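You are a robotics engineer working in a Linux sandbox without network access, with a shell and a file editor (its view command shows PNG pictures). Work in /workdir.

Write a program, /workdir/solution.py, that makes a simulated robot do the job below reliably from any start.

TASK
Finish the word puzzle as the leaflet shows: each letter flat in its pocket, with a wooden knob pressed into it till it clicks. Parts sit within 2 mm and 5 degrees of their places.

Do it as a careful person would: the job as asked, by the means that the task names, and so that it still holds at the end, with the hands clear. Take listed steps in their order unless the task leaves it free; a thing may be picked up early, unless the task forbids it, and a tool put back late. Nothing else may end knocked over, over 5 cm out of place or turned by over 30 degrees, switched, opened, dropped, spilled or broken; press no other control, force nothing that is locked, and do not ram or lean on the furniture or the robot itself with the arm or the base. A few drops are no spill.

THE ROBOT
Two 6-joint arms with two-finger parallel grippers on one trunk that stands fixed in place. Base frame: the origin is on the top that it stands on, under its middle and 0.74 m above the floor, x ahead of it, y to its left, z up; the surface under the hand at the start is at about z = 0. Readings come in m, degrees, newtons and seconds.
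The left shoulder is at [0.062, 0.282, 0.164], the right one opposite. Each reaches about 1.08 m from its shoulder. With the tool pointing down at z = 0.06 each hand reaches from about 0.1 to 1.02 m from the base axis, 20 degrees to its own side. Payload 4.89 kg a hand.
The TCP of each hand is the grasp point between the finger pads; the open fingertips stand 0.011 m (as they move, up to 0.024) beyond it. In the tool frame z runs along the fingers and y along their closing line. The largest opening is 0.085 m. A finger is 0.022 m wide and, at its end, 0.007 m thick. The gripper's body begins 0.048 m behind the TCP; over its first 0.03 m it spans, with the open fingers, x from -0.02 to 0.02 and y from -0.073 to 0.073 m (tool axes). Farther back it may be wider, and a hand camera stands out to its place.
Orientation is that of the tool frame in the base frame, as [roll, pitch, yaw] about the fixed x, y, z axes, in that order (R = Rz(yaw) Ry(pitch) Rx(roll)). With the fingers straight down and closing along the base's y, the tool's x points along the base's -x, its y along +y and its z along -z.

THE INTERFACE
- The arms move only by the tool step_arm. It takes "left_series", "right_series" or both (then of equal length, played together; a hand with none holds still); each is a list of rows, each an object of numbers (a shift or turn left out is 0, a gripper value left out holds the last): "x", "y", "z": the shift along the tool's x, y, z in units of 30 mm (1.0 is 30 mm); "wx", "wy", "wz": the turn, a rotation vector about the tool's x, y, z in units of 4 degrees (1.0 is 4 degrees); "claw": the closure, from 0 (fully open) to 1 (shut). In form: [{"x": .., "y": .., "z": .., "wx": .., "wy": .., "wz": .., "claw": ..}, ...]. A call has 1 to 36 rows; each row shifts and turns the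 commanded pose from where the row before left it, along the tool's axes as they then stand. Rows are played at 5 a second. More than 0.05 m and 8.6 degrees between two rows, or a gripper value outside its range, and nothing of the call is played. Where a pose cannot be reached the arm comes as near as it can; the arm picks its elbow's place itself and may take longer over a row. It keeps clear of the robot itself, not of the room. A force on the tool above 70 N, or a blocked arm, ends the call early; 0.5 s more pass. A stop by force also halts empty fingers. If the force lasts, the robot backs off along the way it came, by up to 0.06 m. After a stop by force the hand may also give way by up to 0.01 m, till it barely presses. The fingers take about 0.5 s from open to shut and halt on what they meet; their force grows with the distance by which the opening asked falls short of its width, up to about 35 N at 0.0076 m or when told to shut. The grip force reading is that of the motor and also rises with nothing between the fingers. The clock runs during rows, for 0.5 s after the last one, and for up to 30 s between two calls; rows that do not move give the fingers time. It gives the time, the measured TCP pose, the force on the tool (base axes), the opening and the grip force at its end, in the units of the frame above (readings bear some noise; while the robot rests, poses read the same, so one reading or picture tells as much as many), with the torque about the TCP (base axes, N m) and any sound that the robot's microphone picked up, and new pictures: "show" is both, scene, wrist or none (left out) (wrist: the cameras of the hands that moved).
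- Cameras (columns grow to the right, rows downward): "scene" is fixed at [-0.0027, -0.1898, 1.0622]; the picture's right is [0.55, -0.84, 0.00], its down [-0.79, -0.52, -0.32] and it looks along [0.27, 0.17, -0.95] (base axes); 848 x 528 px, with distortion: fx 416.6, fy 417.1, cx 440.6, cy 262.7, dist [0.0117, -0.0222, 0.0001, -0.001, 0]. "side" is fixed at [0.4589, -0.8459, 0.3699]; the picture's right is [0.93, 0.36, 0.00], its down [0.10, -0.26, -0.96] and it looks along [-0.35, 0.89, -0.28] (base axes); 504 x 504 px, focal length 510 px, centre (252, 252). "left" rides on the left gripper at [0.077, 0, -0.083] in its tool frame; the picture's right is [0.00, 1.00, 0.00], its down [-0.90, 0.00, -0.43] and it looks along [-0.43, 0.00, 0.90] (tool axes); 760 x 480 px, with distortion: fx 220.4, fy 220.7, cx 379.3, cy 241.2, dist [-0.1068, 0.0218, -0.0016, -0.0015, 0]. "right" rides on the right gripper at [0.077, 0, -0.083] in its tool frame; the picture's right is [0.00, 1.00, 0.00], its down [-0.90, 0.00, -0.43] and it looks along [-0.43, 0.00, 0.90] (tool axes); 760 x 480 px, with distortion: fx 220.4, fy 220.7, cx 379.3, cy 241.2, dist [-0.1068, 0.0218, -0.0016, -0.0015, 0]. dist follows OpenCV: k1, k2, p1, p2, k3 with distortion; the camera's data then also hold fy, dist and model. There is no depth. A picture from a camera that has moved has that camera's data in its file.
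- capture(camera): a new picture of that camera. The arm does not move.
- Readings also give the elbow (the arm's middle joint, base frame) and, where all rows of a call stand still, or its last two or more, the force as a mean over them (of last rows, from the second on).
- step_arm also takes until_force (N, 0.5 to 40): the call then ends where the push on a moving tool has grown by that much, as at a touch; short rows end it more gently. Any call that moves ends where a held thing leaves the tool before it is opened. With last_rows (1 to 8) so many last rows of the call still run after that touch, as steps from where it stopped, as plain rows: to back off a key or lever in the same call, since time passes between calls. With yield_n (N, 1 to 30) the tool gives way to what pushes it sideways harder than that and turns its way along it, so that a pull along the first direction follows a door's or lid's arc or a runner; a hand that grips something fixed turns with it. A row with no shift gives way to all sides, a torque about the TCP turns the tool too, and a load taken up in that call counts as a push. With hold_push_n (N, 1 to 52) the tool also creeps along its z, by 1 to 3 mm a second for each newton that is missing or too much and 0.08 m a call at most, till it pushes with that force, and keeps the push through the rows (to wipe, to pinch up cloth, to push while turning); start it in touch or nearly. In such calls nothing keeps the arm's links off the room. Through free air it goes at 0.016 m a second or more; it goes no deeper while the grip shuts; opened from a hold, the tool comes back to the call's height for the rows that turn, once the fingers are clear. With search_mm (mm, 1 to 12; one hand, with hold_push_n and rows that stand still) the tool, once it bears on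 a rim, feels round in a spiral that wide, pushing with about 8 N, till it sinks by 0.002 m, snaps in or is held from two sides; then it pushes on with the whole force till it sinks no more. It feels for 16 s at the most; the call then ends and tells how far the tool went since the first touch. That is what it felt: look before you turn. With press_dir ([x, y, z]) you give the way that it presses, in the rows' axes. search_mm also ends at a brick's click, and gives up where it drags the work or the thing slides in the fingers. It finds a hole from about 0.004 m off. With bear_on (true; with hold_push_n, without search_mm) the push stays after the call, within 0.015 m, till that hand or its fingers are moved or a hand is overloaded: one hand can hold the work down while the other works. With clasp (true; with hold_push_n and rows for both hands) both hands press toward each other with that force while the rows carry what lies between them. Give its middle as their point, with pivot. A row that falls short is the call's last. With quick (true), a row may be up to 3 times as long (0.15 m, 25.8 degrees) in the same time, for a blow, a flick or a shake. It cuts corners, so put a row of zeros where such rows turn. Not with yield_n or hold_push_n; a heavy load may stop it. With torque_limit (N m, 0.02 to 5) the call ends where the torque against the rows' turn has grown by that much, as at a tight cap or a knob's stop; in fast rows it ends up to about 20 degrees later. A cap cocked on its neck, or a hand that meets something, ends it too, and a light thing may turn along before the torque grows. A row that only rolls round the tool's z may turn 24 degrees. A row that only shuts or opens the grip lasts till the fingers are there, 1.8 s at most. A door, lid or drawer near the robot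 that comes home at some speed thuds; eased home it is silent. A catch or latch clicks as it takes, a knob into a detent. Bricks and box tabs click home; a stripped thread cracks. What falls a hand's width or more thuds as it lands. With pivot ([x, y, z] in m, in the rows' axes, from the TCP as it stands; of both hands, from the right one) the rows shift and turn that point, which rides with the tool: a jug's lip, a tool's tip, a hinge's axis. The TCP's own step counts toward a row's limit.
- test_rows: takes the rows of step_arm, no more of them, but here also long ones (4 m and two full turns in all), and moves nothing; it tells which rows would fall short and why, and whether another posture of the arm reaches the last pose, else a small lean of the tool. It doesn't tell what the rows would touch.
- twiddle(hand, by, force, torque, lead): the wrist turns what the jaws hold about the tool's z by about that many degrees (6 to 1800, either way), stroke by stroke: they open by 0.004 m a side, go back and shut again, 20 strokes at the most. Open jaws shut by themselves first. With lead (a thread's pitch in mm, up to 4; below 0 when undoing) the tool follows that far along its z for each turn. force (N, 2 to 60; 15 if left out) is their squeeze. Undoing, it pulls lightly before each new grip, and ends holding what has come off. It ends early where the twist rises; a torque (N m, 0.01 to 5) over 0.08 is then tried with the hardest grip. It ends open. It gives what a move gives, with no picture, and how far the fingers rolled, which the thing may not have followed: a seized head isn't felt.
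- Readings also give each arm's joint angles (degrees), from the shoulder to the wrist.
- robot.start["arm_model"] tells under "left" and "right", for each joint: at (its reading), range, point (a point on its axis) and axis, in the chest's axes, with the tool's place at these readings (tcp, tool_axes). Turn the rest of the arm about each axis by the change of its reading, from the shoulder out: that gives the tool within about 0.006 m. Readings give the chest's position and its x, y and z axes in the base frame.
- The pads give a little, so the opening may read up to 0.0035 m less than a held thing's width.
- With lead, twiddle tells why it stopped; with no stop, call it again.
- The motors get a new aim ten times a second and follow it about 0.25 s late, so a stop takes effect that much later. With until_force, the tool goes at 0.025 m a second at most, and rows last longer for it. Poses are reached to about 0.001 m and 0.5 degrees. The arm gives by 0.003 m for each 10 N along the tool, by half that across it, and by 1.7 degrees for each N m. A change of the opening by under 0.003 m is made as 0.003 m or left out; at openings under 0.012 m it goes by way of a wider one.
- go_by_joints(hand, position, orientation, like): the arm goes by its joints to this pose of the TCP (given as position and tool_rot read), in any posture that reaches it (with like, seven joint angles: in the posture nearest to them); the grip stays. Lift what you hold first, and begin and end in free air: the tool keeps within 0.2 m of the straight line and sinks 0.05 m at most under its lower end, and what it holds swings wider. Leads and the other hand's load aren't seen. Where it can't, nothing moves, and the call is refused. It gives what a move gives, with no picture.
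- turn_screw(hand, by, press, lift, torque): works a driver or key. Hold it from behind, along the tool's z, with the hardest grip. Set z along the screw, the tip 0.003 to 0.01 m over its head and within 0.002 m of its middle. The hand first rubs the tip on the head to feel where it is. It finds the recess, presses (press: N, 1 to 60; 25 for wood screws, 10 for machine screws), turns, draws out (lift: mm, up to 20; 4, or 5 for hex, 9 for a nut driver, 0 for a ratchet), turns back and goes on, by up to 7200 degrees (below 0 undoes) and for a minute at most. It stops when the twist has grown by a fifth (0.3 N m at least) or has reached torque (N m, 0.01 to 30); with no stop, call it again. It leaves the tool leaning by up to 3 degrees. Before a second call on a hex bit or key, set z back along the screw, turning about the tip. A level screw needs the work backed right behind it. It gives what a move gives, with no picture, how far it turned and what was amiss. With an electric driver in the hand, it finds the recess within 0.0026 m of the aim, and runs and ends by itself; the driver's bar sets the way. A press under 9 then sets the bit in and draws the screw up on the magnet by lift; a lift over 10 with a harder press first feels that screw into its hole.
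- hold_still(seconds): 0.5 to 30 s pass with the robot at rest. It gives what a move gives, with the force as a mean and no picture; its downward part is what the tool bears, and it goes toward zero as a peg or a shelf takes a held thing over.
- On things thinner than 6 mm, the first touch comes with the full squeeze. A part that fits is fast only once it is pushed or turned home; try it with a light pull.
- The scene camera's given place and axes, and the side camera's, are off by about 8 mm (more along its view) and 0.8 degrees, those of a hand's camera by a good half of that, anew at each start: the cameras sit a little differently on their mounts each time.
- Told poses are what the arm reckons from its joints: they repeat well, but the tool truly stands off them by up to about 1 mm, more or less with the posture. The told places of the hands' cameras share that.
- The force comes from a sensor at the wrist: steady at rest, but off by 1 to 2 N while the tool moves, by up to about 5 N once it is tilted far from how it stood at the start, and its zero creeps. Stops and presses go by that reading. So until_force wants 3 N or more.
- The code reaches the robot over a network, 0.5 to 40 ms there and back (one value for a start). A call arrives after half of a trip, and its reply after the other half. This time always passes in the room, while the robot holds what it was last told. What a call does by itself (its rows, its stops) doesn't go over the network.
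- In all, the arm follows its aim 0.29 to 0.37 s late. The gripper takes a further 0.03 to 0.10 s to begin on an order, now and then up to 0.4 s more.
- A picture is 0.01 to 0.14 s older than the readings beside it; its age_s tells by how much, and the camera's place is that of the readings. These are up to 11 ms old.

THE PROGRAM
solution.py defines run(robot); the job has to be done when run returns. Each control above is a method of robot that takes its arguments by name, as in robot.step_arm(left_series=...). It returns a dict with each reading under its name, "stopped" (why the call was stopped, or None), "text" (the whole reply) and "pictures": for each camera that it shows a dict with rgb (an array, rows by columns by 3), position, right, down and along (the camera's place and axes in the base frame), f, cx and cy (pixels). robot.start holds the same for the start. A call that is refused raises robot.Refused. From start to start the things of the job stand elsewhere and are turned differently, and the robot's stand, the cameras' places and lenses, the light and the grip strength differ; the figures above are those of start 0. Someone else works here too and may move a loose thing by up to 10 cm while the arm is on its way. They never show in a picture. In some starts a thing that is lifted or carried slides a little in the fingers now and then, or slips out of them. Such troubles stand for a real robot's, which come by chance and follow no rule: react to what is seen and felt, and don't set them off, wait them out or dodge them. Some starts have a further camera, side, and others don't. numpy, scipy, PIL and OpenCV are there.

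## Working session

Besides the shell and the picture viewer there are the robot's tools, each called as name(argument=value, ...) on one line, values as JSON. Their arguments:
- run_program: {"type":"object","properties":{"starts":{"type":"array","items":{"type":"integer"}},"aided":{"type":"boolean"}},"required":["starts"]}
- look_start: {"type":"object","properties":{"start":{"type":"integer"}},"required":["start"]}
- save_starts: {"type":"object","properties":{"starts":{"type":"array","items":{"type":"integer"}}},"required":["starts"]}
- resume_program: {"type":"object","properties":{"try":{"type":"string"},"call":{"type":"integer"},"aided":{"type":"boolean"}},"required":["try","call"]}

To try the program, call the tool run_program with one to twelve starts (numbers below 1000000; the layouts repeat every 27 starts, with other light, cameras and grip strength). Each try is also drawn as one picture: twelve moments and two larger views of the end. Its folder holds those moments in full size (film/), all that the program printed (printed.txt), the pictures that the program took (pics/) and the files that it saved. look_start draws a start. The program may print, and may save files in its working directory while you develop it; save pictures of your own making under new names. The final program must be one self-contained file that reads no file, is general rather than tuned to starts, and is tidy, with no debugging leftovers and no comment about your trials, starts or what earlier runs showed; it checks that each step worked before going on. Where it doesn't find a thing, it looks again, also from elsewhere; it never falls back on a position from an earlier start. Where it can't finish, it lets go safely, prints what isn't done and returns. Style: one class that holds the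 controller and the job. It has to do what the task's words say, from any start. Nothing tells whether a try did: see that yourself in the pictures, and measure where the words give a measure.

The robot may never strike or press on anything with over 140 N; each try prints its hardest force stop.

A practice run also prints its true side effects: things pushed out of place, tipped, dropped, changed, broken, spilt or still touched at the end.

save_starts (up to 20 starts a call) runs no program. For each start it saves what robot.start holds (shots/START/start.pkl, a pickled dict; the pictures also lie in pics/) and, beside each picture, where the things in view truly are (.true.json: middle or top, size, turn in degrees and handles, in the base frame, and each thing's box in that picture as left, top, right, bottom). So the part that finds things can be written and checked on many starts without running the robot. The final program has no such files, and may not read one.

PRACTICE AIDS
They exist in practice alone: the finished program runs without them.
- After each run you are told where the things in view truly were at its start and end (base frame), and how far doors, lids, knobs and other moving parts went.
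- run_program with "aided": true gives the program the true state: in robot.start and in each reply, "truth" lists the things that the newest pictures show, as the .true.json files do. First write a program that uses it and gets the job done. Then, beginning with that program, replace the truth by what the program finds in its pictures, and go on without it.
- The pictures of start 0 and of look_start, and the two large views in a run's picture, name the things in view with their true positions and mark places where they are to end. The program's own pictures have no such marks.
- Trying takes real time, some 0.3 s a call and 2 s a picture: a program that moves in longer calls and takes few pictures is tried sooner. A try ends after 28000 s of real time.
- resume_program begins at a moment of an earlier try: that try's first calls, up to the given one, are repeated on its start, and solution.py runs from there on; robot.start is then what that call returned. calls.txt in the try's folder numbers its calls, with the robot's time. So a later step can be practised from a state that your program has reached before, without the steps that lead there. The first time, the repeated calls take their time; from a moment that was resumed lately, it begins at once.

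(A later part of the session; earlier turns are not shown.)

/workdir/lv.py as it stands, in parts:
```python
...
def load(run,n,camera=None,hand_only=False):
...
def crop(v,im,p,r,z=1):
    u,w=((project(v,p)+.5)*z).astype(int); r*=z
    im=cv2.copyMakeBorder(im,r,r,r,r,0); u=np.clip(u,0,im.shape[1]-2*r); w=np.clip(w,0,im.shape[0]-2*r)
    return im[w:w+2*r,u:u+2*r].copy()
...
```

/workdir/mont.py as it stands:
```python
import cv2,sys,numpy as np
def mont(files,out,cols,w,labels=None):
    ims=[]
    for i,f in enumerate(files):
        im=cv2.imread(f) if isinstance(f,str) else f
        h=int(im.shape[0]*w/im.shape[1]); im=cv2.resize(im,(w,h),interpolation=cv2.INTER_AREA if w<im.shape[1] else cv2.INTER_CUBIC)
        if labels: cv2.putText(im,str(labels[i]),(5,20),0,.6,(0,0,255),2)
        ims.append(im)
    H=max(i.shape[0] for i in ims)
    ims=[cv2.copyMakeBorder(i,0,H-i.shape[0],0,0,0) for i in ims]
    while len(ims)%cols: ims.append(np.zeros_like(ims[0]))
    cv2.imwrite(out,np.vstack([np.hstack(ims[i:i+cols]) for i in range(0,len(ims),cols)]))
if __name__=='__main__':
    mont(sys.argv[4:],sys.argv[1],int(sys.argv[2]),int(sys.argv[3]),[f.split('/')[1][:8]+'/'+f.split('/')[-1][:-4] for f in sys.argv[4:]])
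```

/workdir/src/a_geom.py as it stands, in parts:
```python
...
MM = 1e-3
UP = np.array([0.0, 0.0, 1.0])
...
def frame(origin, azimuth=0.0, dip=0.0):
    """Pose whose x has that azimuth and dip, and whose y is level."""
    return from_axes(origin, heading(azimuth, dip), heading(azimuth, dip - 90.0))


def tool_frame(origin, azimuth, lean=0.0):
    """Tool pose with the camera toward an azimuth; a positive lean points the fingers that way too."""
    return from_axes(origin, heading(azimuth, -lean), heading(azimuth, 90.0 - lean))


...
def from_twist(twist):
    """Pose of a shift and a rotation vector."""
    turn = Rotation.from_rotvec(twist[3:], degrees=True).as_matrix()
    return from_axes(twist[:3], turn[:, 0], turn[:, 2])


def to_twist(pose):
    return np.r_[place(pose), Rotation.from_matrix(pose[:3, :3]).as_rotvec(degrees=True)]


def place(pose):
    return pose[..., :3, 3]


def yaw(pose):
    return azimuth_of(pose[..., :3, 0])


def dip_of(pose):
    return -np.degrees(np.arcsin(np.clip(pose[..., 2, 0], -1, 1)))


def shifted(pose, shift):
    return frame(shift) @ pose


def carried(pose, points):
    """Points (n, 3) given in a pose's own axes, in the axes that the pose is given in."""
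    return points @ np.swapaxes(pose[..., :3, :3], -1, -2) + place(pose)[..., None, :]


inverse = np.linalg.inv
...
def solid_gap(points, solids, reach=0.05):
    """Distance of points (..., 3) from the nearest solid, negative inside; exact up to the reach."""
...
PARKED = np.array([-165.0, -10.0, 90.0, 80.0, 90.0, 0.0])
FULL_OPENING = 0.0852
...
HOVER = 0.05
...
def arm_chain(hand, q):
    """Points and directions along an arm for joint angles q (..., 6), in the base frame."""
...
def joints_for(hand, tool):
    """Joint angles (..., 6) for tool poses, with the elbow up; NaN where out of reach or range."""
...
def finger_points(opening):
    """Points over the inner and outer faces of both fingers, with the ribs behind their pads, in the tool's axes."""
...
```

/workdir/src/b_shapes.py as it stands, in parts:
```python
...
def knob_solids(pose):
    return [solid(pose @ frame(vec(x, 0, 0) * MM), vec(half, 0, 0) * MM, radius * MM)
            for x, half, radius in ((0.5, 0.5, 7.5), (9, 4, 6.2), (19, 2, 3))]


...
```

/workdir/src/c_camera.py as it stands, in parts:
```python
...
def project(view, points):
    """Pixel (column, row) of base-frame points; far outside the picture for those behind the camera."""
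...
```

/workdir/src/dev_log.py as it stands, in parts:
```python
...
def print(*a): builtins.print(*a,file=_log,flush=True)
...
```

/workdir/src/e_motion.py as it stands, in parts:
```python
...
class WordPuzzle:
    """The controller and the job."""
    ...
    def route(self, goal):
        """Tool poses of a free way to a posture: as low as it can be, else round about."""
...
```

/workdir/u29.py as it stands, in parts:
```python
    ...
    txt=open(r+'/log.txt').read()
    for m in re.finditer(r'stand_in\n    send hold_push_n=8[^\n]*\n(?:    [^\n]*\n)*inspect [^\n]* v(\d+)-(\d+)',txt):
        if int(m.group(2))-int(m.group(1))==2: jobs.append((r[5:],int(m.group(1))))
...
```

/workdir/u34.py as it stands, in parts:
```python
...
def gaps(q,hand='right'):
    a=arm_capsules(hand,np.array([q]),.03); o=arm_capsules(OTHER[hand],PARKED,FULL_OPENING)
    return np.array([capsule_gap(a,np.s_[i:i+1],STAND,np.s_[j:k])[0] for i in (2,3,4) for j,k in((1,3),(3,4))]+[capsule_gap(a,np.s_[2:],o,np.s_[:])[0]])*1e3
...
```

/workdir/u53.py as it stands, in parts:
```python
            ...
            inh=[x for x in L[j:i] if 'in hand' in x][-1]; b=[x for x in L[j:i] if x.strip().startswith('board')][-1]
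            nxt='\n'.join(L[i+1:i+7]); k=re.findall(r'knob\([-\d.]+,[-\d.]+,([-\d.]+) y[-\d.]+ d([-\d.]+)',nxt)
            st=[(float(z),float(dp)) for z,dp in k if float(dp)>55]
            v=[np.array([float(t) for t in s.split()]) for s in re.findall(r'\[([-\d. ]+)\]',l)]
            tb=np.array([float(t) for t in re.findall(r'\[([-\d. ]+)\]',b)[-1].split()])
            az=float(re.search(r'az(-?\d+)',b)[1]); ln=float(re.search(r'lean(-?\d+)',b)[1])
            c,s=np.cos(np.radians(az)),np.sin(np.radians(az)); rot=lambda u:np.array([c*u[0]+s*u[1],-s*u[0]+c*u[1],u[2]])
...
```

```bash
cd /workdir && grep -n "" runs/040_start167/log.txt | cut -c1-190 | sed -n '1,400p' | grep -v "touch |" | sed -n '1,200p' | awk '/PRESSED P/{f=1} f' | head -120
```

```text
50:PRESSED P True 205.0
51:inspect [372.6 233.    5.5] v31-33 t210.2
52:    P(163.4,224.1,5.0 y-89.9 d-0.0 r0.0) seated 
53:    L(381.1,239.7,-0.0 y-93.7 d0.0 r0.0)  
54:take right L(381.1,239.7,-0.0 y-93.7 d0.0 r0.0) az-4 lean0 w15.5 open27.5 cost0.8 v34
55: <come 0.88>    lower short 0.4 take
56:    holds w15.6 [ 0.  -0.3 -0.6  0.2  0.2 -0.1]
57: <look 0.57> <look 0.55>    in hand v35 w15.6 [-0.2  0.5 -0.   0.4  0.   0.9] L(165.2,159.4,55.8 y-89.2 d0.0 r0.4) 
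58:    board [ 0.2 -0.2 -0. ] az-1 lean-1 [165.6 159.4  35.1]
61:    lower short 2.7 lay_in
62:inspect [157.7 153.5  11.2] v36-38 t243.3
63:    L(163.3,160.2,5.0 y-91.2 d-0.0 r0.0) seated 
64:inspect [ 49.3 126.8   7. ] v39-41 t252.4
65:    L(163.3,160.2,5.0 y-91.2 d-0.0 r0.0) seated 
66:    knob(49.1,131.9,7.6 y-103.5 d7.1)  
67:take right knob(49.1,131.9,7.6 y-103.5 d7.1) az-103 lean0 w15.0 open27.0 cost2.0 v42
68: <come 1.00>    lower short -0.2 take
69:    holds w14.3 [ 0.1  0.   0.2 -0.3  0.2  0.2]
72:    lower short 3.3 set_down
73:inspect [379.7 118.9   6.3] v43-45 t281.5
74:    knob(382.4,125.9,7.7 y-119.4 d7.0)  
75:take right knob(382.4,125.9,7.7 y-119.4 d7.0) az-119 lean38 w15.0 open27.0 cost5.3 v46
76: <come 1.00>    lower short 0.6 take
77:    holds w14.3 [ 0.2  0.  -0.5 -0.1  0.1 -0.1]
78: <look 0.97> <look 0.98>    in hand v47 w14.3 [ 0.   0.3  0.   0.  -0.   1.2] knob(155.5,160.5,89.0 y128.6 d88.8) 
79:    board [-0.4  0.6  0.2] az44 lean-45 [169.5 174.2  48.8]
82:    lower short 6.1 stand_in
85:    lower short 2.8 stand_in
86:    send hold_push_n=13 |  | snap [169.9 174.7  44.4] w14.3 [ 1.  -2.   8.5]
87:inspect [156.3 154.   10.5] v48-50 t320.9
88:    L(163.4,160.8,5.0 y-90.0 d-0.0 r0.0) seated 
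89:    knob(155.6,160.9,34.2 y-139.8 d82.5)  
90:press L
93:    lower short 2.9 press
94:    send hold_push_n=8 |  |  [156.1 161.2  62. ] w0.0 [-0.2 -0.7  7.7]
97:    lower short 2.8 press
98:PRESSED L True 341.0
99:inspect [286.7 404.2   5.5] v51-53 t346.1
100:    L(163.4,160.8,5.0 y-90.0 d-0.0 r0.0) seated 
101:    A(283.3,408.2,-0.0 y63.0 d-0.0 r0.0)  
102:take right A(283.3,408.2,-0.0 y63.0 d-0.0 r0.0) az-50 lean0 w53.9 open65.9 cost0.4 v54
103: <come 0.98>    lower short 0.6 take
104:    holds w54.1 [-0.  -0.1 -0.9  0.  -0.4 -0.1]
105: <look 0.99> <look 0.99>    in hand v55 w54.1 [-1.3 -3.  -0.1 -1.1  0.4 -0.1] A(161.0,79.9,56.8 y-89.8 d-0.0 r-1.4) 
106:    board [ 0.1 -0.1  0. ] az157 lean-1 [149.1  74.3  31. ]
109:    lower short 2.6 lay_in
110:inspect [159.3  79.4  11.1] v56-58 t381.8
111:    A(164.2,79.5,5.0 y-89.9 d-0.0 r0.0) seated 
112:inspect [ 41.3 254.8   7. ] v59-61 t388.7
113:    A(164.2,79.5,5.0 y-89.9 d-0.0 r0.0) seated 
114:    knob(40.3,248.5,7.6 y102.0 d7.6)  
115:    knob(120.5,311.1,7.5 y154.5 d6.1)  
116:take right knob(40.3,248.5,7.6 y102.0 d7.6) az-78 lean0 w15.0 open27.0 cost0.0 v62
117: <come 1.00>    lower short -0.4 take
118:    holds w14.3 [ 0.1  0.   0.4 -0.2  0.2 -0.3]
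121:    lower short 3.3 set_down
122:inspect [290.2 300.3   6.4] v63-65 t420.1
123:    knob(289.4,292.6,7.8 y89.2 d6.9)  
124:take right knob(289.4,292.6,7.8 y89.2 d6.9) az89 lean52 w15.0 open27.0 cost3.1 v66
125: <come 1.00>    lower short -0.5 take
126:    holds w14.3 [-0.4  0.   0.5 -0.1 -0.3  0.1]
127: <look 0.77> <look 0.81>    in hand v67 w14.3 [-0.5  0.2 -0.  -0.   0.3  0.4] knob(178.8,80.4,89.9 y-127.7 d89.6) 
128:    board [-0.4  0.3 -0.1] az90 lean-31 [178.7  95.2  51.8]
131:    lower short 5.5 stand_in
135:    lower short 2.3 stand_in
136:    send hold_push_n=13 |  |  [178.8  95.4  46.9] w14.3 [ 1.7 -1.5  9.3]
137:inspect [159.8  79.4  10.5] v68-70 t470.8
138:    A(164.5,79.8,5.0 y-89.6 d-0.0 r0.0) seated 
139:    knob(178.4,80.5,35.4 y-80.8 d87.7)  
140:press A
143:    lower short 3.6 press
144:    send hold_push_n=8 |  |  [178.3  80.5  62.5] w0.0 [-1.  -1.1  7.7]
147:    lower short 3.2 press
148:PRESSED A True 490.1
149:inspect [294.1 -71.7   5.5] v71-73 t496.7
150:    A(164.5,79.8,5.0 y-89.6 d-0.0 r0.0) seated 
151:    Y(291.1,-68.7,-0.0 y-128.2 d-0.0 r0.0)  
152:take right Y(291.1,-68.7,-0.0 y-128.2 d-0.0 r0.0) az-38 lean0 w15.5 open27.5 cost0.4 v74
153: <come 0.99>    lower short -1.0 take
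154:    holds w15.6 [ 0.  -1.   0.9 -0.2 -0.1  0. ]
155: <look 0.86> <look 0.96>    in hand v75 w15.6 [-0.6 -0.3 -1.5 -1.7 -1.5  0.1] Y(164.1,16.4,53.9 y-90.0 d-1.5 r-1.6) 
156:    board [ 0.1  0.1 -0.1] az-0 lean2 [147.3  13.8  34.5]
159:    lower short 2.9 lay_in
160:inspect [169.5  15.1  11.3] v76-78 t532.6
161:    Y(164.3,15.2,5.0 y-90.1 d-0.0 r0.0) seated 
162:inspect [113.3 314.5   6.6] v79-81 t544.0
163:    Y(164.3,15.2,5.0 y-90.1 d-0.0 r0.0) seated 
164:    knob(119.3,309.7,7.7 y148.3 d7.2)  
165:take right knob(119.3,309.7,7.7 y148.3 d7.2) az148 lean45 w15.0 open27.0 cost4.2 v82
166:    ASTRAY [ 6.8  1.  -6.4  0.1  0.1  0. ] [ 59.9  36.9  92.7 131.1  44.9  92.2]
167:    travel failed [ 59.9  37.6  93.2 132.3  45.   92.2]
168:Setback at the Y: the arm did not get where it was going.
169:inspect [112.6 313.8   6.7] v82-84 t563.1
170:    knob(119.4,309.7,7.7 y148.2 d6.7)  
171:take right knob(119.4,309.7,7.7 y148.2 d6.7) az148 lean45 w15.0 open27.0 cost8.3 v85
172: <come 1.00>    lower short 0.5 take
173:    holds w14.3 [ 0.2 -0.  -0.3 -0.3 -0.3  0.2]
174: <look 0.99> <look 0.98>    in hand v86 w14.3 [-0.2  0.1 -0.   0.   0.1  0.2] knob(164.2,15.3,87.3 y142.2 d89.8) 
175:    board [-0.3 -0.6 -0. ] az119 lean-38 [154.7  31.   50.7]
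178:    lower short 5.9 stand_in
181:    lower short 3.5 stand_in
182:    send hold_push_n=13 |  |  [155.   31.7  48.5] w14.3 [ 2.  -1.2 10.4]
183:inspect [169.5  15.2  10.5] v87-89 t607.9
184:    Y(164.1,15.7,5.0 y-89.9 d-0.0 r0.0) seated 
185:    knob(163.6,15.8,37.1 y-147.7 d89.4)  
186:press Y
189:    lower short 5.8 press
190:    send hold_push_n=8 |  |  [164.5  15.9  64.9] w0.0 [ 0.1 -1.   7.8]
191:    send hold_push_n=14 |  |  [164.8  16.2  64.6] w0.0 [-0.2 -1.4 13.6]
192:    send hold_push_n=19 |  | snap [163.7  15.6  61.3] w0.0 [ 1.  -1.2 16.7]
193:    ASTRAY [ 0.9 -1.1  7.3  0.5  0.1  0. ] [ 59.4   7.1 128.6 135.7  90.1  89.8]
196:    lower short 2.3 press
197:PRESSED Y True 631.4
198:inspect [166.  214.4  10.5] v96-98 t646.6
199:    P(167.1,230.8,11.2 y-62.3 d-0.0 r0.0)  
200:    Y(164.1,15.7,5.0 y-89.9 d-0.0 r0.0) seated 
201:    knob(160.5,227.5,40.2 y-39.5 d87.7)  
202:take right P(167.1,230.8,11.2 y-62.3 d-0.0 r0.0) az28 lean0 w45.3 open57.3 cost0.8 v99
203: <come 0.74>    lower short -0.3 take
204:    holds w45.2 [ 0.  -0.   0.3 -0.1  0.   0.1]
```

```bash
cd /workdir && sed -n 1,52p runs/040_start167/log.txt | cut -c1-200; cat lv.py | head -30
```

```text
calibrate right 5 B(164.3,110.8,-0.0 y-90.1 d-0.0 r0.0) [ 1.4  0.4 -4.9 -0.4 -0.1  0.2]
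scan 11 P(148.0,-95.2,-0.0 y-101.3 d0.0 r-0.0) L(379.9,238.8,-0.0 y-93.8 d0.0 r0.0) A(282.7,406.2,-0.0 y62.7 d-0.0 r0.0) Y(290.1,-68.4,-0.0 y-128.7 d-0.0 r0.0) block(284.5,110.3,-0.0 y-90.0 d-0.0 r-0.
inspect [195.3 130.8  18.2] v11-13 t56.4
    knob(206.6,127.1,19.1 y166.6 d6.2)  
take right knob(206.6,127.1,19.1 y166.6 d6.2) az167 lean0 w15.0 open27.0 cost0.8 v14
 <come 0.50>    lower short -0.3 take
    holds w11.2 [-0.1 -0.   0.2  0.2  0.1  0.3]
    send until_force=5.0 | touch |  [383.3  53.4  28.6] w11.2 [-0.2  0.   1. ]
    send until_force=5.0 | touch |  [383.3  53.4  28.6] w11.2 [-0.2  0.1  1.1]
    lower short 4.4 set_down
inspect [ 148.7 -105.2    5.5] v15-17 t89.8
    P(148.3,-95.5,-0.0 y-100.9 d0.0 r0.0)  
take right P(148.3,-95.5,-0.0 y-100.9 d0.0 r0.0) az-11 lean0 w45.3 open57.3 cost0.4 v18
 <come 0.98>    lower short -0.1 take
    holds w45.2 [ 0.   1.  -0.1  0.4 -0.3 -0.4]
 <look 0.74> <look 0.76>    in hand v19 w45.2 [-0.5  0.3 -0.   0.6  0.6  0.3] P(162.5,224.7,55.7 y-89.6 d0.6 r0.4) 
    board [-0.1 -0.3  0.1] az0 lean-1 [171.2 208.4  32. ]
    send until_force=5.0 | touch |  [171.8 208.9  35.5] w45.2 [ 0.1  0.  -0.3]
    send until_force=5.0 | touch |  [171.6 208.5  33.5] w45.2 [ 0.5 -0.3  5.8]
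    send until_force=5.0 | touch |  [171.6 208.5  33.4] w45.2 [-0.3 -0.2  0.4]
    lower short 3.4 lay_in
inspect [167.2 214.1  11.9] v20-22 t131.4
    P(163.4,224.0,5.0 y-89.7 d-0.0 r0.0) seated 
inspect [379.4  60.    7.3] v23-25 t138.4
    P(163.4,224.0,5.0 y-89.7 d-0.0 r0.0) seated 
    knob(372.3,67.3,7.7 y-57.9 d6.6)  
take right knob(372.3,67.3,7.7 y-57.9 d6.6) az-58 lean45 w15.0 open27.0 cost4.4 v26
 <come 1.00>    lower short 0.6 take
    holds w15.0 [ 1.   0.  -0.4 -0.1  0.  -0.1]
 <look 0.86> <look 0.82>    in hand v27 w15.0 [-0.   0.2 -0.   0.   0.   0.8] knob(157.5,224.2,90.6 y99.1 d89.0) 
    board [0.1 0.6 0.1] az-1 lean-38 [175.8 223.8  51.7]
    send until_force=5.0 | touch |  [182.3 224.   53. ] w15.0 [-0.8 -1.6  0.5]
    send until_force=5.0 | touch |  [182.5 224.1  52.9] w15.0 [-0.8 -1.3  1.1]
    lower short 6.2 stand_in
    send until_force=5.0 | touch |  [175.8 224.1  51.1] w15.0 [-1.3 -1.3  0.4]
    send until_force=5.0 | touch |  [175.9 224.1  50.5] w15.0 [-1.1 -1.4  0.6]
    lower short 2.6 stand_in
    send hold_push_n=13 |  | snap [176.  224.4  47.1] w15.0 [-1.9 -3.2  9.2]
inspect [166.  214.3  10.5] v28-30 t184.6
    P(163.4,224.1,5.0 y-89.9 d-0.0 r0.0) seated 
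    knob(157.3,224.8,33.8 y154.0 d86.0)  
press P
    send until_force=5.0 | touch |  [157.4 224.7  62.4] w0.0 [-0.1 -0.6  1.7]
    send until_force=5.0 | touch |  [157.5 224.9  62.4] w0.0 [-0.6 -1.5  7.1]
    lower short 3.0 press
    send hold_push_n=8 |  |  [157.3 224.5  61.9] w0.0 [-0.5 -1.   7.6]
    send until_force=5.0 | touch |  [157.3 224.5  62.1] w0.0 [-0.7 -1.2  4.7]
    send until_force=5.0 | touch |  [157.3 224.7  62.1] w0.0 [-0.7 -1.3  5.8]
    lower short 2.7 press
PRESSED P True 205.0
inspect [372.6 233.    5.5] v31-33 t210.2
    P(163.4,224.1,5.0 y-89.9 d-0.0 r0.0) seated 
# view saved pictures of a dev run: lv.py RUN n [n..]
import sys,pickle,cv2,numpy as np
src=''.join(open(f'/workdir/src/{p}.py').read() for p in ('a_geom','b_shapes','c_camera','d_find','d_grips','e_motion','f_job'))
exec(compile(src,'src','exec'))
from mont import mont
np.set_printoptions(precision=2,suppress=True,linewidth=200)
def load(run,n,camera=None,hand_only=False):
    d=pickle.load(open(f'/workdir/runs/{run}/v_{n:03d}.pkl','rb'))
    if d['pic']['rgb'].ndim<3: d['pic']['rgb']=cv2.imdecode(d['pic']['rgb'],1)
    v=make_view(d['pic'],camera or d['camera'])
    pieces=[carried(d['tool'],p) for p in hand_pieces(d['w'])]
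    if not hand_only:
        pieces+=capsule_pieces(STAND,np.s_[:])+capsule_pieces(arm_capsules(d['hand'],d['q'],FULL_OPENING),np.s_[:5])+capsule_pieces(arm_capsules(OTHER[d['hand']],PARKED,FULL_OPENING),np.s_[:5])
        pieces+=[carried(k.pose,1.15*KNOB_POINTS) for k in d['fixed'].values()]+[p for b in d['furniture'] if b.half[1]<.9 for p in solid_pieces(b)]
    v=cover(v,pieces); v.d=d
    return v
def loads(run,ns):
    V=[load(run,ns[0])]; return V+[load(run,n,V[0].camera) for n in ns[1:]]
def draw(v,items,z=1):
    im=v.d['pic']['rgb'][...,::-1].copy()
    if z!=1: im=cv2.resize(im,None,fx=z,fy=z,interpolation=cv2.INTER_CUBIC)
    for sh,pose in items:
        for u in project(v,contour(SHAPES[sh] if isinstance(sh,str) else sh,pose,place(eye_pose(v)))[0]):
            cv2.circle(im,tuple(np.round((u+.5)*z-.5).astype(int)),0 if z<3 else 1,(255,0,255),-1)
    return im
def crop(v,im,p,r,z=1):
    u,w=((project(v,p)+.5)*z).astype(int); r*=z
    im=cv2.copyMakeBorder(im,r,r,r,r,0); u=np.clip(u,0,im.shape[1]-2*r); w=np.clip(w,0,im.shape[0]-2*r)
    return im[w:w+2*r,u:u+2*r].copy()
if __name__=='__main__':
```

```bash
cd /workdir && cat > u54.py <<'EOF'
from lv import *
T=[]
for n in [30,38,48,50,56,62,66,67,68,70,75,78,79,82,85,86,87,90]:
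    v=load('040_start167',n); p=np.array([.164,.21,.012]); u=project(v,p)
    im=v.d['pic']['rgb'][...,::-1].copy()
    t=cv2.resize(crop(v,im,p,75),(300,300)); cv2.putText(t,str(n),(5,25),0,0.9,(255,0,0),2); T.append(t)
cv2.imwrite('/tmp/a.png',np.vstack([np.hstack(T[i:i+6]) for i in (0,6,12)]))
EOF
python u54.py
```

```text
(no output)
```

View /tmp/a.png

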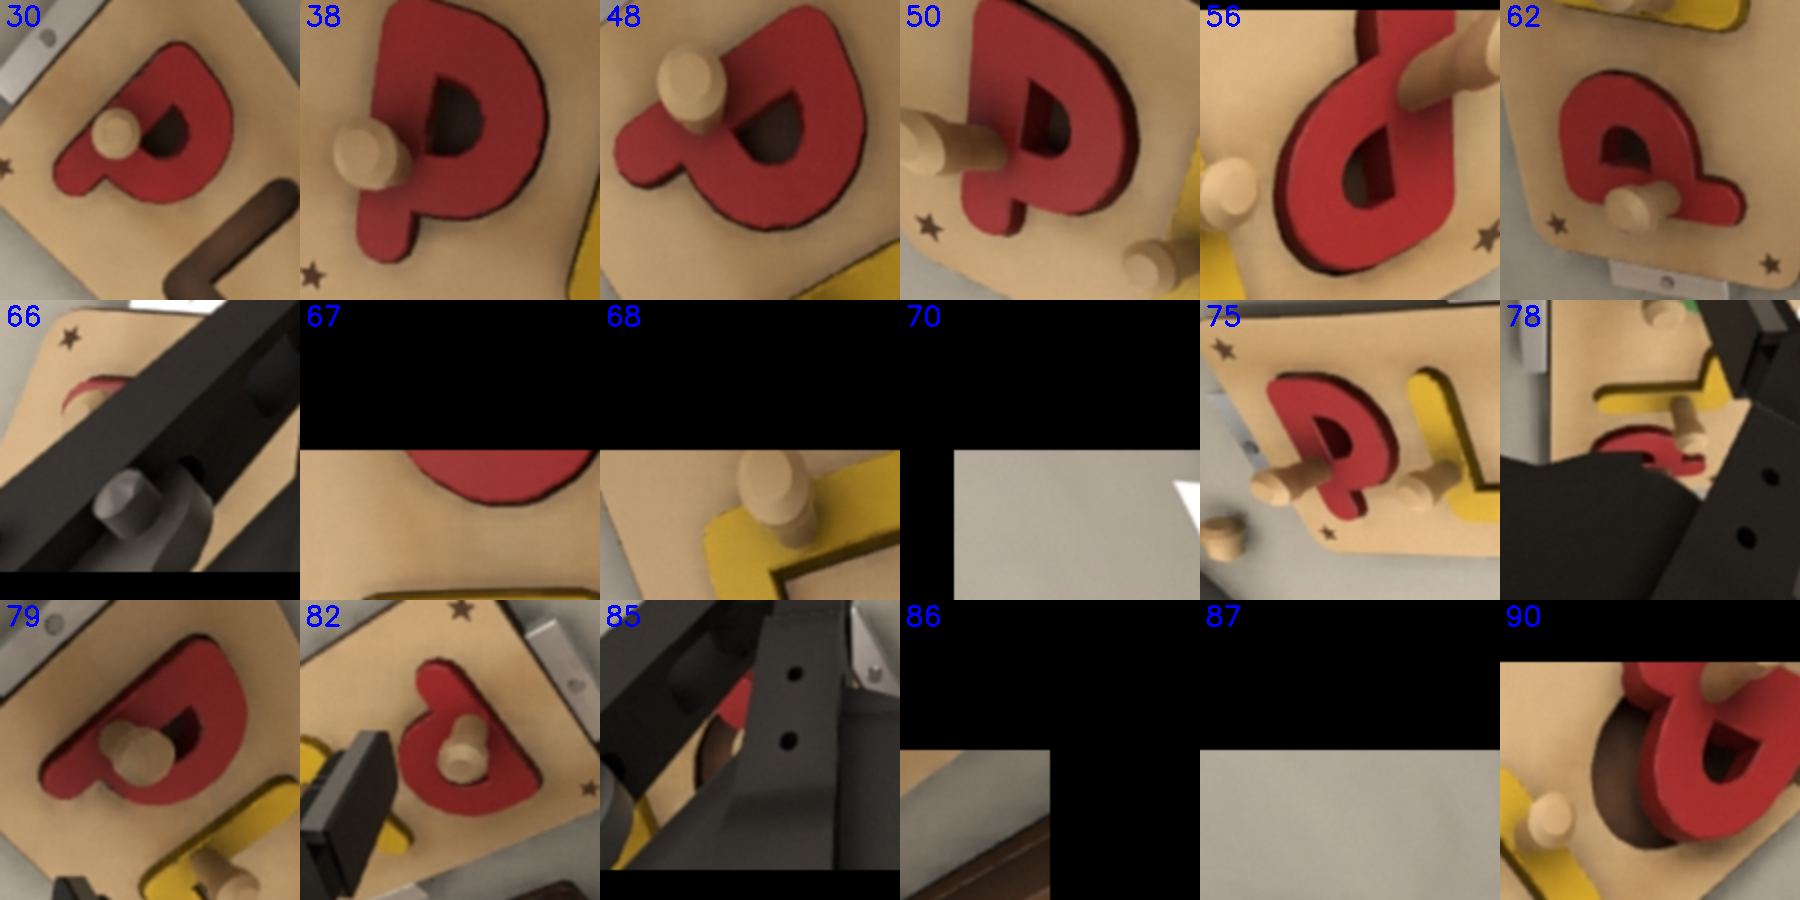

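```bash
cd /workdir && cat > u54.py <<'EOF'
from lv import *
T=[]
for n in [81,82,83,84,85]:
    v=load('040_start167',n); print(n,v.d['tag'],place(v.d['tool'])*1e3,'az %.0f lean %.0f'%(yaw(v.d['tool']),-dip_of(v.d['tool'])),v.d['q'],v.d['w'])
    t=v.d['pic']['rgb'][...,::-1].copy(); cv2.putText(t,str(n),(5,25),0,0.9,(255,0,0),2); T.append(t)
cv2.imwrite('/tmp/a.png',np.vstack([np.hstack(T[1:3]),np.hstack(T[3:5])]))
EOF
python u54.py; awk '$2>543 && $2<580' runs/040_start167/calls.txt; ls runs/040_start167/film
```

```text
81 look_at [ 35.5 239.2  63.8] az 0 lean 0 [ 80.5  31.5  92.8 124.3  90.2 -99.6] 0.0853
82 look_at [161.8 251.5  54.6] az 150 lean 0 [ 70.   34.3  89.5 123.9  89.9 100.2] 0.0853
83 look_at [145.  234.5  87.2] az 90 lean 0 [ 70.9  29.8  91.5 121.3  90.2 161. ] 0.0853
84 look_at [188.8 238.6  58.4] az -180 lean 0 [ 67.4  33.2  90.9 124.   90.   67.4] 0.0853
85 come_down_to [127.8 304.8  75.9] az 148 lean 45 [ 59.9  37.6  93.2 132.4  45.3  92.2] 0.0269
365 544.0 s step_arm
366 544.0 s capture
367 552.8 s step_arm
368 554.0 s step_arm
369 556.3 s step_arm
370 556.3 s capture
371 559.6 s step_arm
372 559.6 s capture
373 563.1 s step_arm
374 563.2 s capture
375 566.6 s step_arm
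376 566.6 s capture
377 568.9 s step_arm
378 570.2 s step_arm
379 571.4 s step_arm
380 572.6 s step_arm
381 574.7 s step_arm
382 575.7 s step_arm
383 577.4 s step_arm
00_0s.png
01_28s.png
02_77s.png
03_104s.png
04_135s.png
05_168s.png
06_239s.png
07_297s.png
08_369s.png
09_463s.png
10_634s.png
11_711s.png
```

View /tmp/a.png

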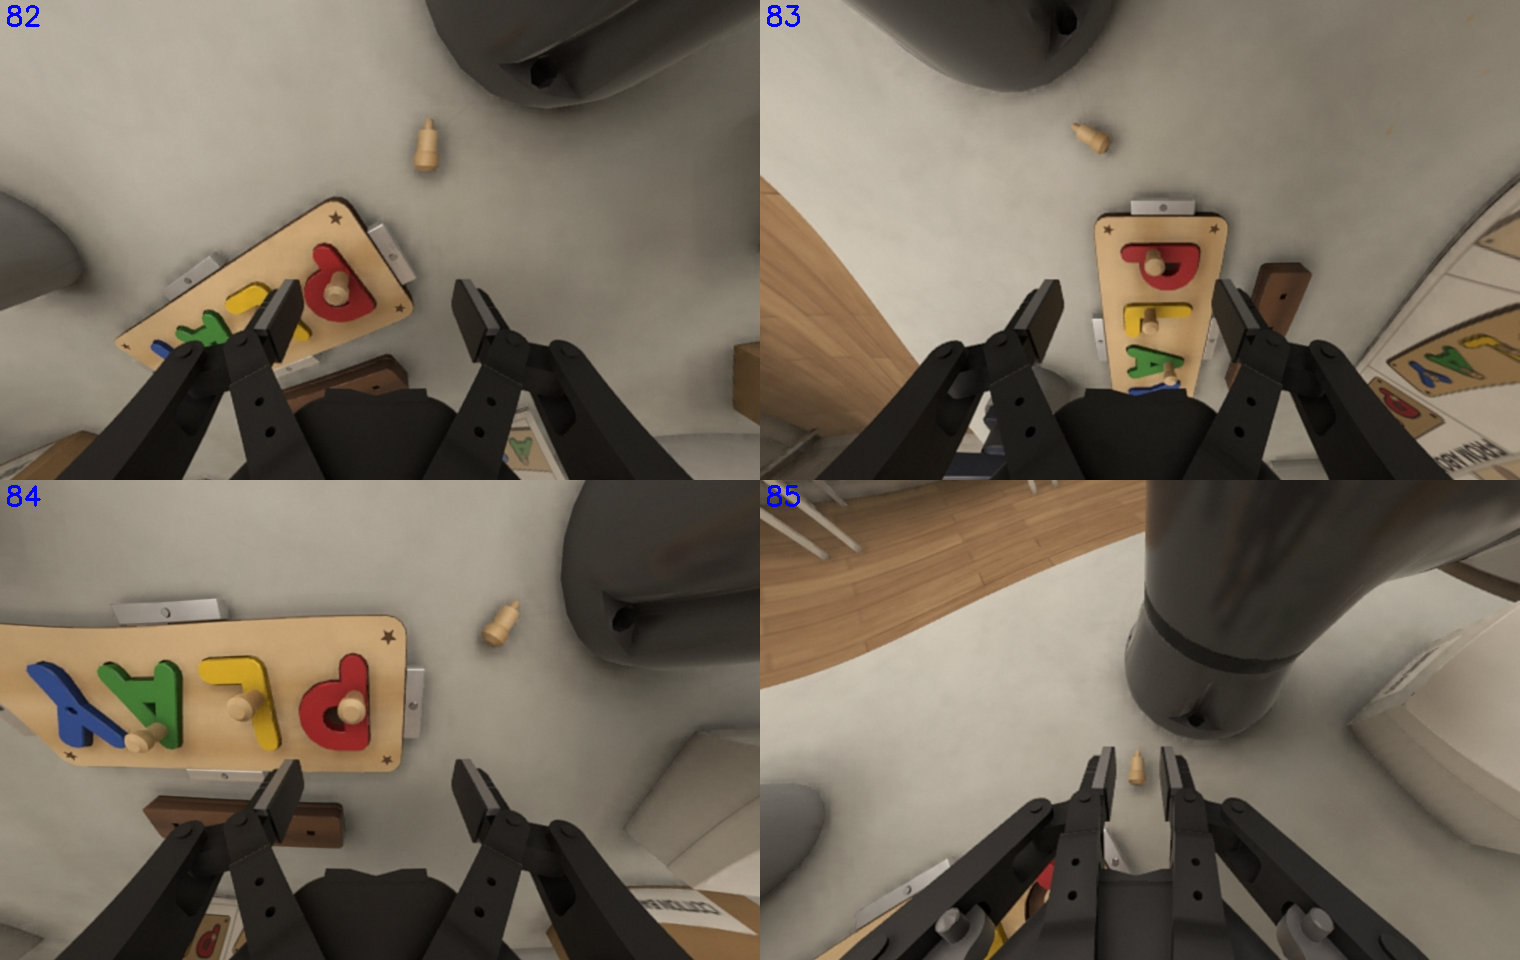

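```bash
cd /workdir && cat > u55.py <<'EOF'
from lv import *
import re,glob,os
class Fake:
    Refused=KeyError
def puzzle(q,w,d):
    c=WordPuzzle.__new__(WordPuzzle); c.hand='right'; c.opening={'right':FULL_OPENING}; c.furniture=d['furniture']; c.load=np.empty((0,3)); c.random=np.random.default_rng(0)
    c.readings={'right_joint angles':np.insert(q,2,0),'left_joint angles':np.insert(PARKED,2,0),'right_opening':w}; return c
T=[];R=[]
for d in sorted(glob.glob('runs/0[34]*_start*')):
    if not os.path.exists(d+'/log.txt') or int(d[5:8]) not in (30,38,40): continue
    L=open(d+'/log.txt').read().split('\n')
    for i,l in enumerate(L):
        if 'hold_push_n' in l and 'stand_in' in L[i-1]:
            j=i
            while not L[j].startswith('take'): j-=1
            b=[x for x in L[j:i] if x.strip().startswith('board')][-1]
            k=i
            while not L[k].startswith('inspect'): k+=1
            n0,n1=map(int,re.search(r'v(\d+)-(\d+)',L[k]).groups())
            kk=re.findall(r'knob\([-\d.]+,[-\d.]+,([-\d.]+) y[-\d.]+ d([-\d.]+)','\n'.join(L[i+1:i+7])); ok=any(float(dp)>55 for z,dp in kk)
            p=np.array([float(t) for t in re.findall(r'\[([-\d. ]+)\]',l)[0].split()])*MM
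            az=float(re.search(r'az(-?\d+)',b)[1]); ln=float(re.search(r'lean(-?\d+)',b)[1])
            D=[pickle.load(open(f'{d}/v_{n:03d}.pkl','rb')) for n in range(n0-1,n1+1)]
            if D[0]['held'] is None: continue
            tool=tool_frame(p,az,ln); knob=tool@D[0]['held'].pose; knob=frame(place(knob),0,90); w=D[0]['held'].grip.opening
            tool=shifted(tool,(HOVER-carried(tool,finger_points(w))[:,2].min())*UP)
            q=joints_for('right',tool); gaps=[]
            for e in D[1:]:
                path=puzzle(q,w,e).route(e['q'])
                if path is None: gaps.append(99); continue
                path=np.r_[arm_chain('right',q).tool[None],path]
                P=np.concatenate([[a@from_twist(to_twist(inverse(a)@b_)*s) for s in np.linspace(0,1,8)] for a,b_ in zip(path,path[1:])])
                gaps.append(min(solid_gap(carried(P,finger_points(o)),knob_solids(knob)).min() for o in (w,FULL_OPENING))*1e3); q=e['q']; w=FULL_OPENING
            R.append((ok,min(gaps),place(knob)[2]*1e3))
            if not ok:
                print(d[5:],n0,np.round(gaps,1),'%.1f'%(place(knob)[2]*1e3))
                row=[]
                for n in range(n0,n1+1):
                    v=load(d[5:],n); t=cv2.resize(crop(v,v.d['pic']['rgb'][...,::-1].copy(),place(knob)*[1,1,.6],55),(200,200)); cv2.putText(t,d[-3:]+' '+str(n),(5,20),0,0.6,(255,0,0),2); row.append(t)
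                T.append(np.hstack(row))
R=np.array(R); print(len(R)); 
for ok in (0,1): print(ok,np.percentile(R[R[:,0]==ok,1:],[5,25,50,75,95],axis=0).T)
while len(T)%3: T.append(0*T[0])
cv2.imwrite('/tmp/a.png',np.vstack([np.hstack(T[i:i+3]) for i in range(0,len(T),3)]))
EOF
python u55.py
```

```text
030_start131 77 [ 1.2 35.4 11.8] 39.3
030_start134 67 [11.7 35.8 46.2] 27.9
030_start137 79 [ 5.8 36.6 50. ] 40.7
030_start142 28 [ 6.1 41.8 47.2] 39.6
030_start142 37 [ 4.7 40.6  2.1] 38.8
038_start146 50 [ 7.3 49.8 50. ] 36.7
038_start146 107 [ 5.9 47.3 50. ] 37.2
038_start146 120 [ 6.9 49.3  9.6] 39.3
040_start110 28 [ 3.  36.2 18.7] 38.3
040_start146 53 [ 7. 43. 50.] 35.3
040_start26 44 [ 6.9 50.  50. ] 37.8
154
0 [[ 1.65  4.45  6.06  6.96  9.46]
 [31.62 36.97 38.33 39.29 40.16]]
1 [[ 1.27  3.98  5.87  7.32  8.78]
 [34.52 36.48 37.46 38.29 39.08]]
```

View /tmp/a.png

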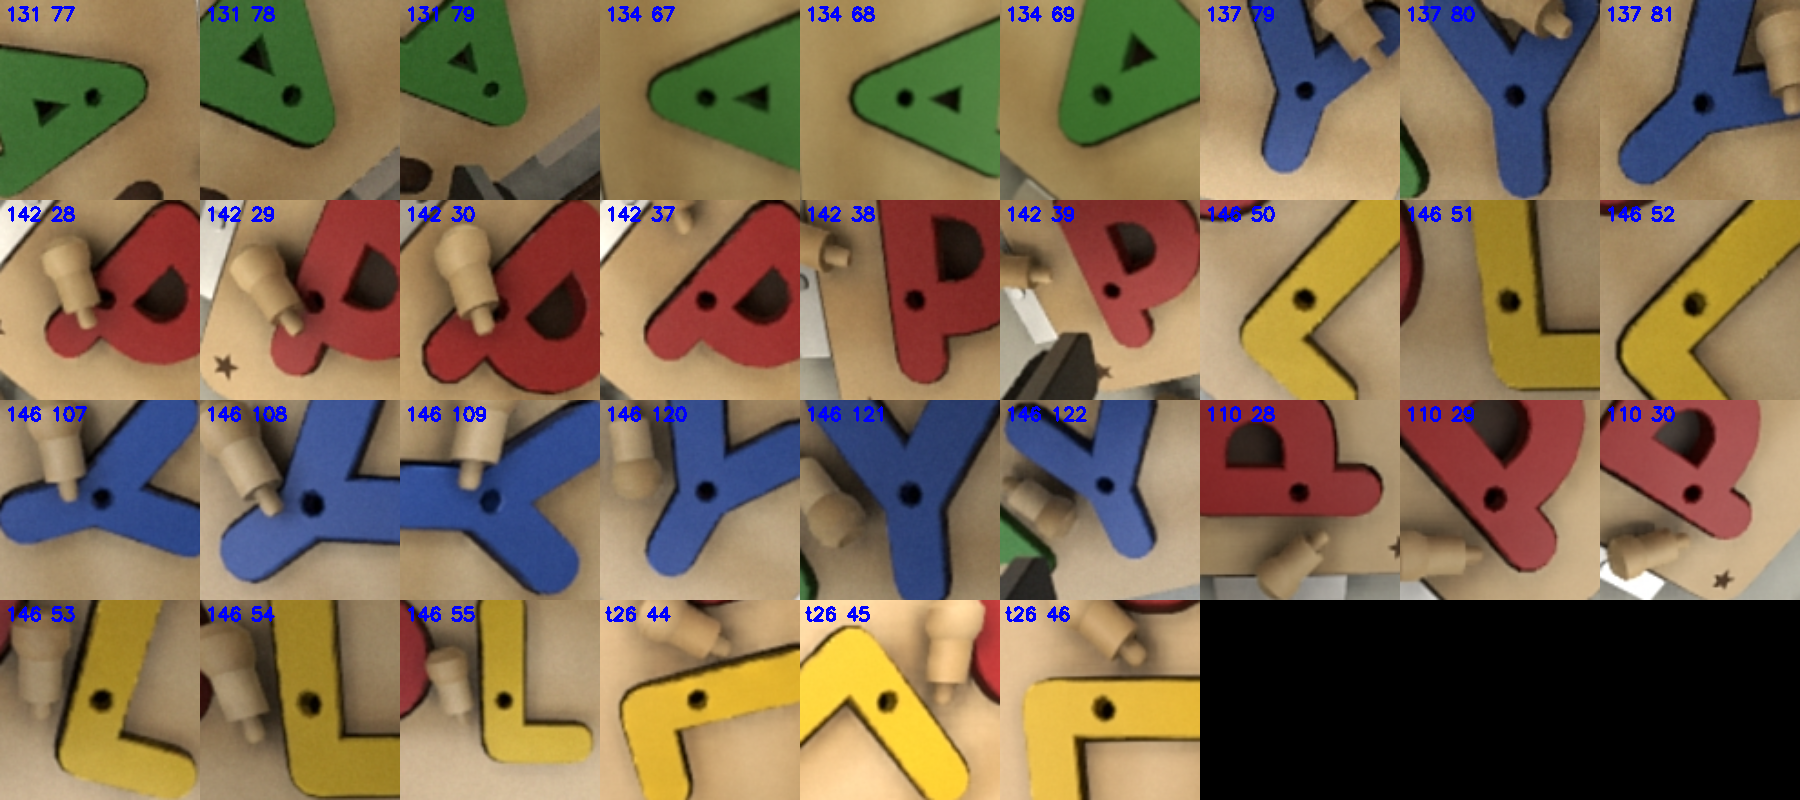

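```bash
cd /workdir && for s in 110 166; do grep -B7 -A4 "held up" runs/040_start$s/log.txt | cut -c1-200; echo; done; grep -B9 -A4 "shifted in the f" runs/040_start146/log.txt | cut -c1-200; echo;  grep -B7 -A4 "sits badly" runs/040_start169/log.txt | cut -c1-200; echo; grep -h -B2 -A1 "travel failed" runs/040_*/log.txt | cut -c1-170
```

```text
    knob(200.4,299.1,7.5 y-174.8 d6.4)  
take right knob(200.4,299.1,7.5 y-174.8 d6.4) az-175 lean52 w15.0 open27.0 cost3.2 v35
 <come 1.00>    lower short -0.4 take
    holds w14.4 [-0.2 -0.   0.5 -0.  -0.1  0.1]
 <look 0.83> <look 0.85>    in hand v36 w14.4 [ 0.4 -0.1  0.  -0.   0.1 -1.1] knob(210.5,173.6,88.0 y5.6 d88.7) 
    board [ 0.8 -0.   0. ] az91 lean-32 [211.1 187.4  52.9]
    send until_force=15.0 | stopped in row 3 (right hand): the held thing left the tool; the commanded pose is now the |  [214.2 187.9  78.5] w0.0 [-1.8 -0.3 -0.6]
Setback at the P: the hand was held up on its way down.
inspect [219.4 163.   10.5] v37-39 t242.1
    P(215.9,171.3,5.0 y-89.9 d-0.0 r0.0) seated 
    knob(172.5,169.3,18.4 y1.4 d-16.5)  
take right knob(172.5,169.3,18.4 y1.4 d-16.5) az-179 lean0 w15.0 open27.0 cost0.8 v40

    board [0.2 0.3 0.1] az-158 lean-5 [249.4  79.9  30.5]
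    send until_force=5.0 | touch |  [249.3  80.3  34.3] w53.9 [0.7 1.2 1.6]
    send until_force=5.0 | touch |  [249.3  80.2  34.3] w53.9 [0.5 1.1 1.1]
    lower short 5.8 lay_in
 <look 1.00> <look 1.00>    in hand v56 w53.9 [-0.2 -0.1  0.   0.8  0.3 -0.4] A(267.7,77.2,54.9 y-90.1 d0.4 r0.6) 
    board [ 0.1 -0.1 -0. ] az-157 lean-4 [251.2  79.6  30.7]
    send until_force=15.0 | stopped in row 6 (right hand): the held thing left the tool; the commanded pose is now the |  [251.1  79.4  42.2] w42.5 [0.6 0.4 0.3]
Setback at the A: the hand was held up on its way down.
inspect [263.4  76.6  22. ] v57-59 t366.7
    A(266.3,77.1,5.0 y-89.9 d-0.0 r0.0) seated 
inspect [423.   70.8   7.2] v60-62 t374.4
    A(266.3,77.1,5.0 y-89.9 d-0.0 r0.0) seated 

    send until_force=5.0 | touch |  [306.  291.6  27.8] w14.9 [0.8 2.6 1.2]
    send until_force=5.0 | touch |  [306.  291.6  27.8] w14.9 [-0.4  0.3  7.6]
    lower short 4.9 set_down
inspect [ 95.  299.9   5.5] v31-33 t214.4
    L(103.7,296.7,-0.0 y-152.2 d0.0 r0.0)  
take right L(103.7,296.7,-0.0 y-152.2 d0.0 r0.0) az-62 lean-15 w15.5 open27.5 cost4.6 v34
 <come 0.97>    lower short 0.4 take
    holds w15.6 [ 0.  -0.1 -0.6  0.4  0.  -0.1]
 <look 0.35> <look 0.42>    in hand v35 w15.6 [-0.3 -1.  -0.   0.6  0.3 -0.6] L(214.4,159.7,55.0 y-90.8 d0.4 r0.5) 
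Setback at the L: a part has shifted in the fingers.
    lower short -0.2 recover
inspect [ 94.6 299.8   5.2] v36-38 t248.1
inspect [ 25.3 296.8   5.5] v39-41 t255.2
    L(32.8,292.8,-0.0 y-159.4 d0.0 r0.0)  

inspect [ 349.7 -209.4    6.7] v71-73 t501.7
    knob(348.3,-216.4,7.7 y88.3 d7.3)  
    knob(291.1,-146.7,7.8 y78.2 d8.4)  
take right knob(348.3,-216.4,7.7 y88.3 d7.3) az88 lean38 w15.0 open27.0 cost5.3 v74
 <come 1.00>    lower short -0.1 take
    holds w14.4 [ 0.2  0.   0.   0.  -0.  -0. ]
 <look 0.53> <look 0.77>    in hand v75 w14.4 [  2.    3.5   0.2  -0.    0.4 -11.3] knob(181.1,29.9,86.6 y-167.3 d78.5) 
Setback at the A: a part sits badly in the fingers.
    lower short 0.3 recover
inspect [ 292.7 -139.     6.6] v76-78 t540.4
    knob(291.3,-147.0,7.8 y76.8 d7.0)  
    knob(347.5,-215.3,7.9 y88.0 d5.9)  

    holds w14.4 [-0.3  0.   0.7  0.1  0.2  0. ]
    send | stopped in row 7 (right hand): the held thing left the tool; the commanded pose is now the |  [ 313.5 -108.3   81.6] w0.0 [-1.8  0.9  0.8]
    travel failed [ 52.3  16.8 122.2 159.2  65.6 -48.5]
Setback at the P: the arm did not get where it was going.
--
    holds w54.0 [ 0.   0.1 -0.8 -0.1 -0.2 -0. ]
    send | stopped in row 7 (right hand): the held thing left the tool; the commanded pose is now the |  [290.5 206.   79.2] w42.6 [ 0.1  0.7 -0.4]
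    travel failed [  56.2    7.1  125.   132.3   90.  -101.2]
Setback at the A: the arm did not get where it was going.
--
take right knob(119.3,309.7,7.7 y148.3 d7.2) az148 lean45 w15.0 open27.0 cost4.2 v82
    ASTRAY [ 6.8  1.  -6.4  0.1  0.1  0. ] [ 59.9  36.9  92.7 131.1  44.9  92.2]
    travel failed [ 59.9  37.6  93.2 132.3  45.   92.2]
Setback at the Y: the arm did not get where it was going.
--
    holds w54.0 [ 0.2  0.6 -0.1 -0.3  0.1 -0.2]
    send | stopped in row 7 (right hand): the held thing left the tool; the commanded pose is now the |  [276.9 180.1  77. ] w42.4 [-0.3 -0.3 -0.4]
    travel failed [ 62.1   6.  126.4 132.4  90.3  84.9]
Setback at the A: the arm did not get where it was going.
--
    holds w54.0 [-0.1 -0.2 -0.6 -0.  -0.  -0. ]
    send | stopped in row 4 (right hand): the held thing left the tool; the commanded pose is now the |  [265.3 169.5  77.9] w42.4 [ 0.   0.1 -0.8]
    travel failed [ 61.8   5.9 126.4 132.3  90.   84.7]
Setback at the A: the arm did not get where it was going.
--
    holds w14.4 [ 0.8 -0.  -0.1  0.4  0.  -0. ]
    send | stopped in row 10 (right hand): the held thing left the tool; the commanded pose is now th |  [ 305.9 -155.7   84.5] w0.0 [ 0.   0.4 -0.7]
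    travel failed [  21.4  -12.8  151.   129.3   45.8 -102.6]
Setback at the Y: the arm did not get where it was going.
```

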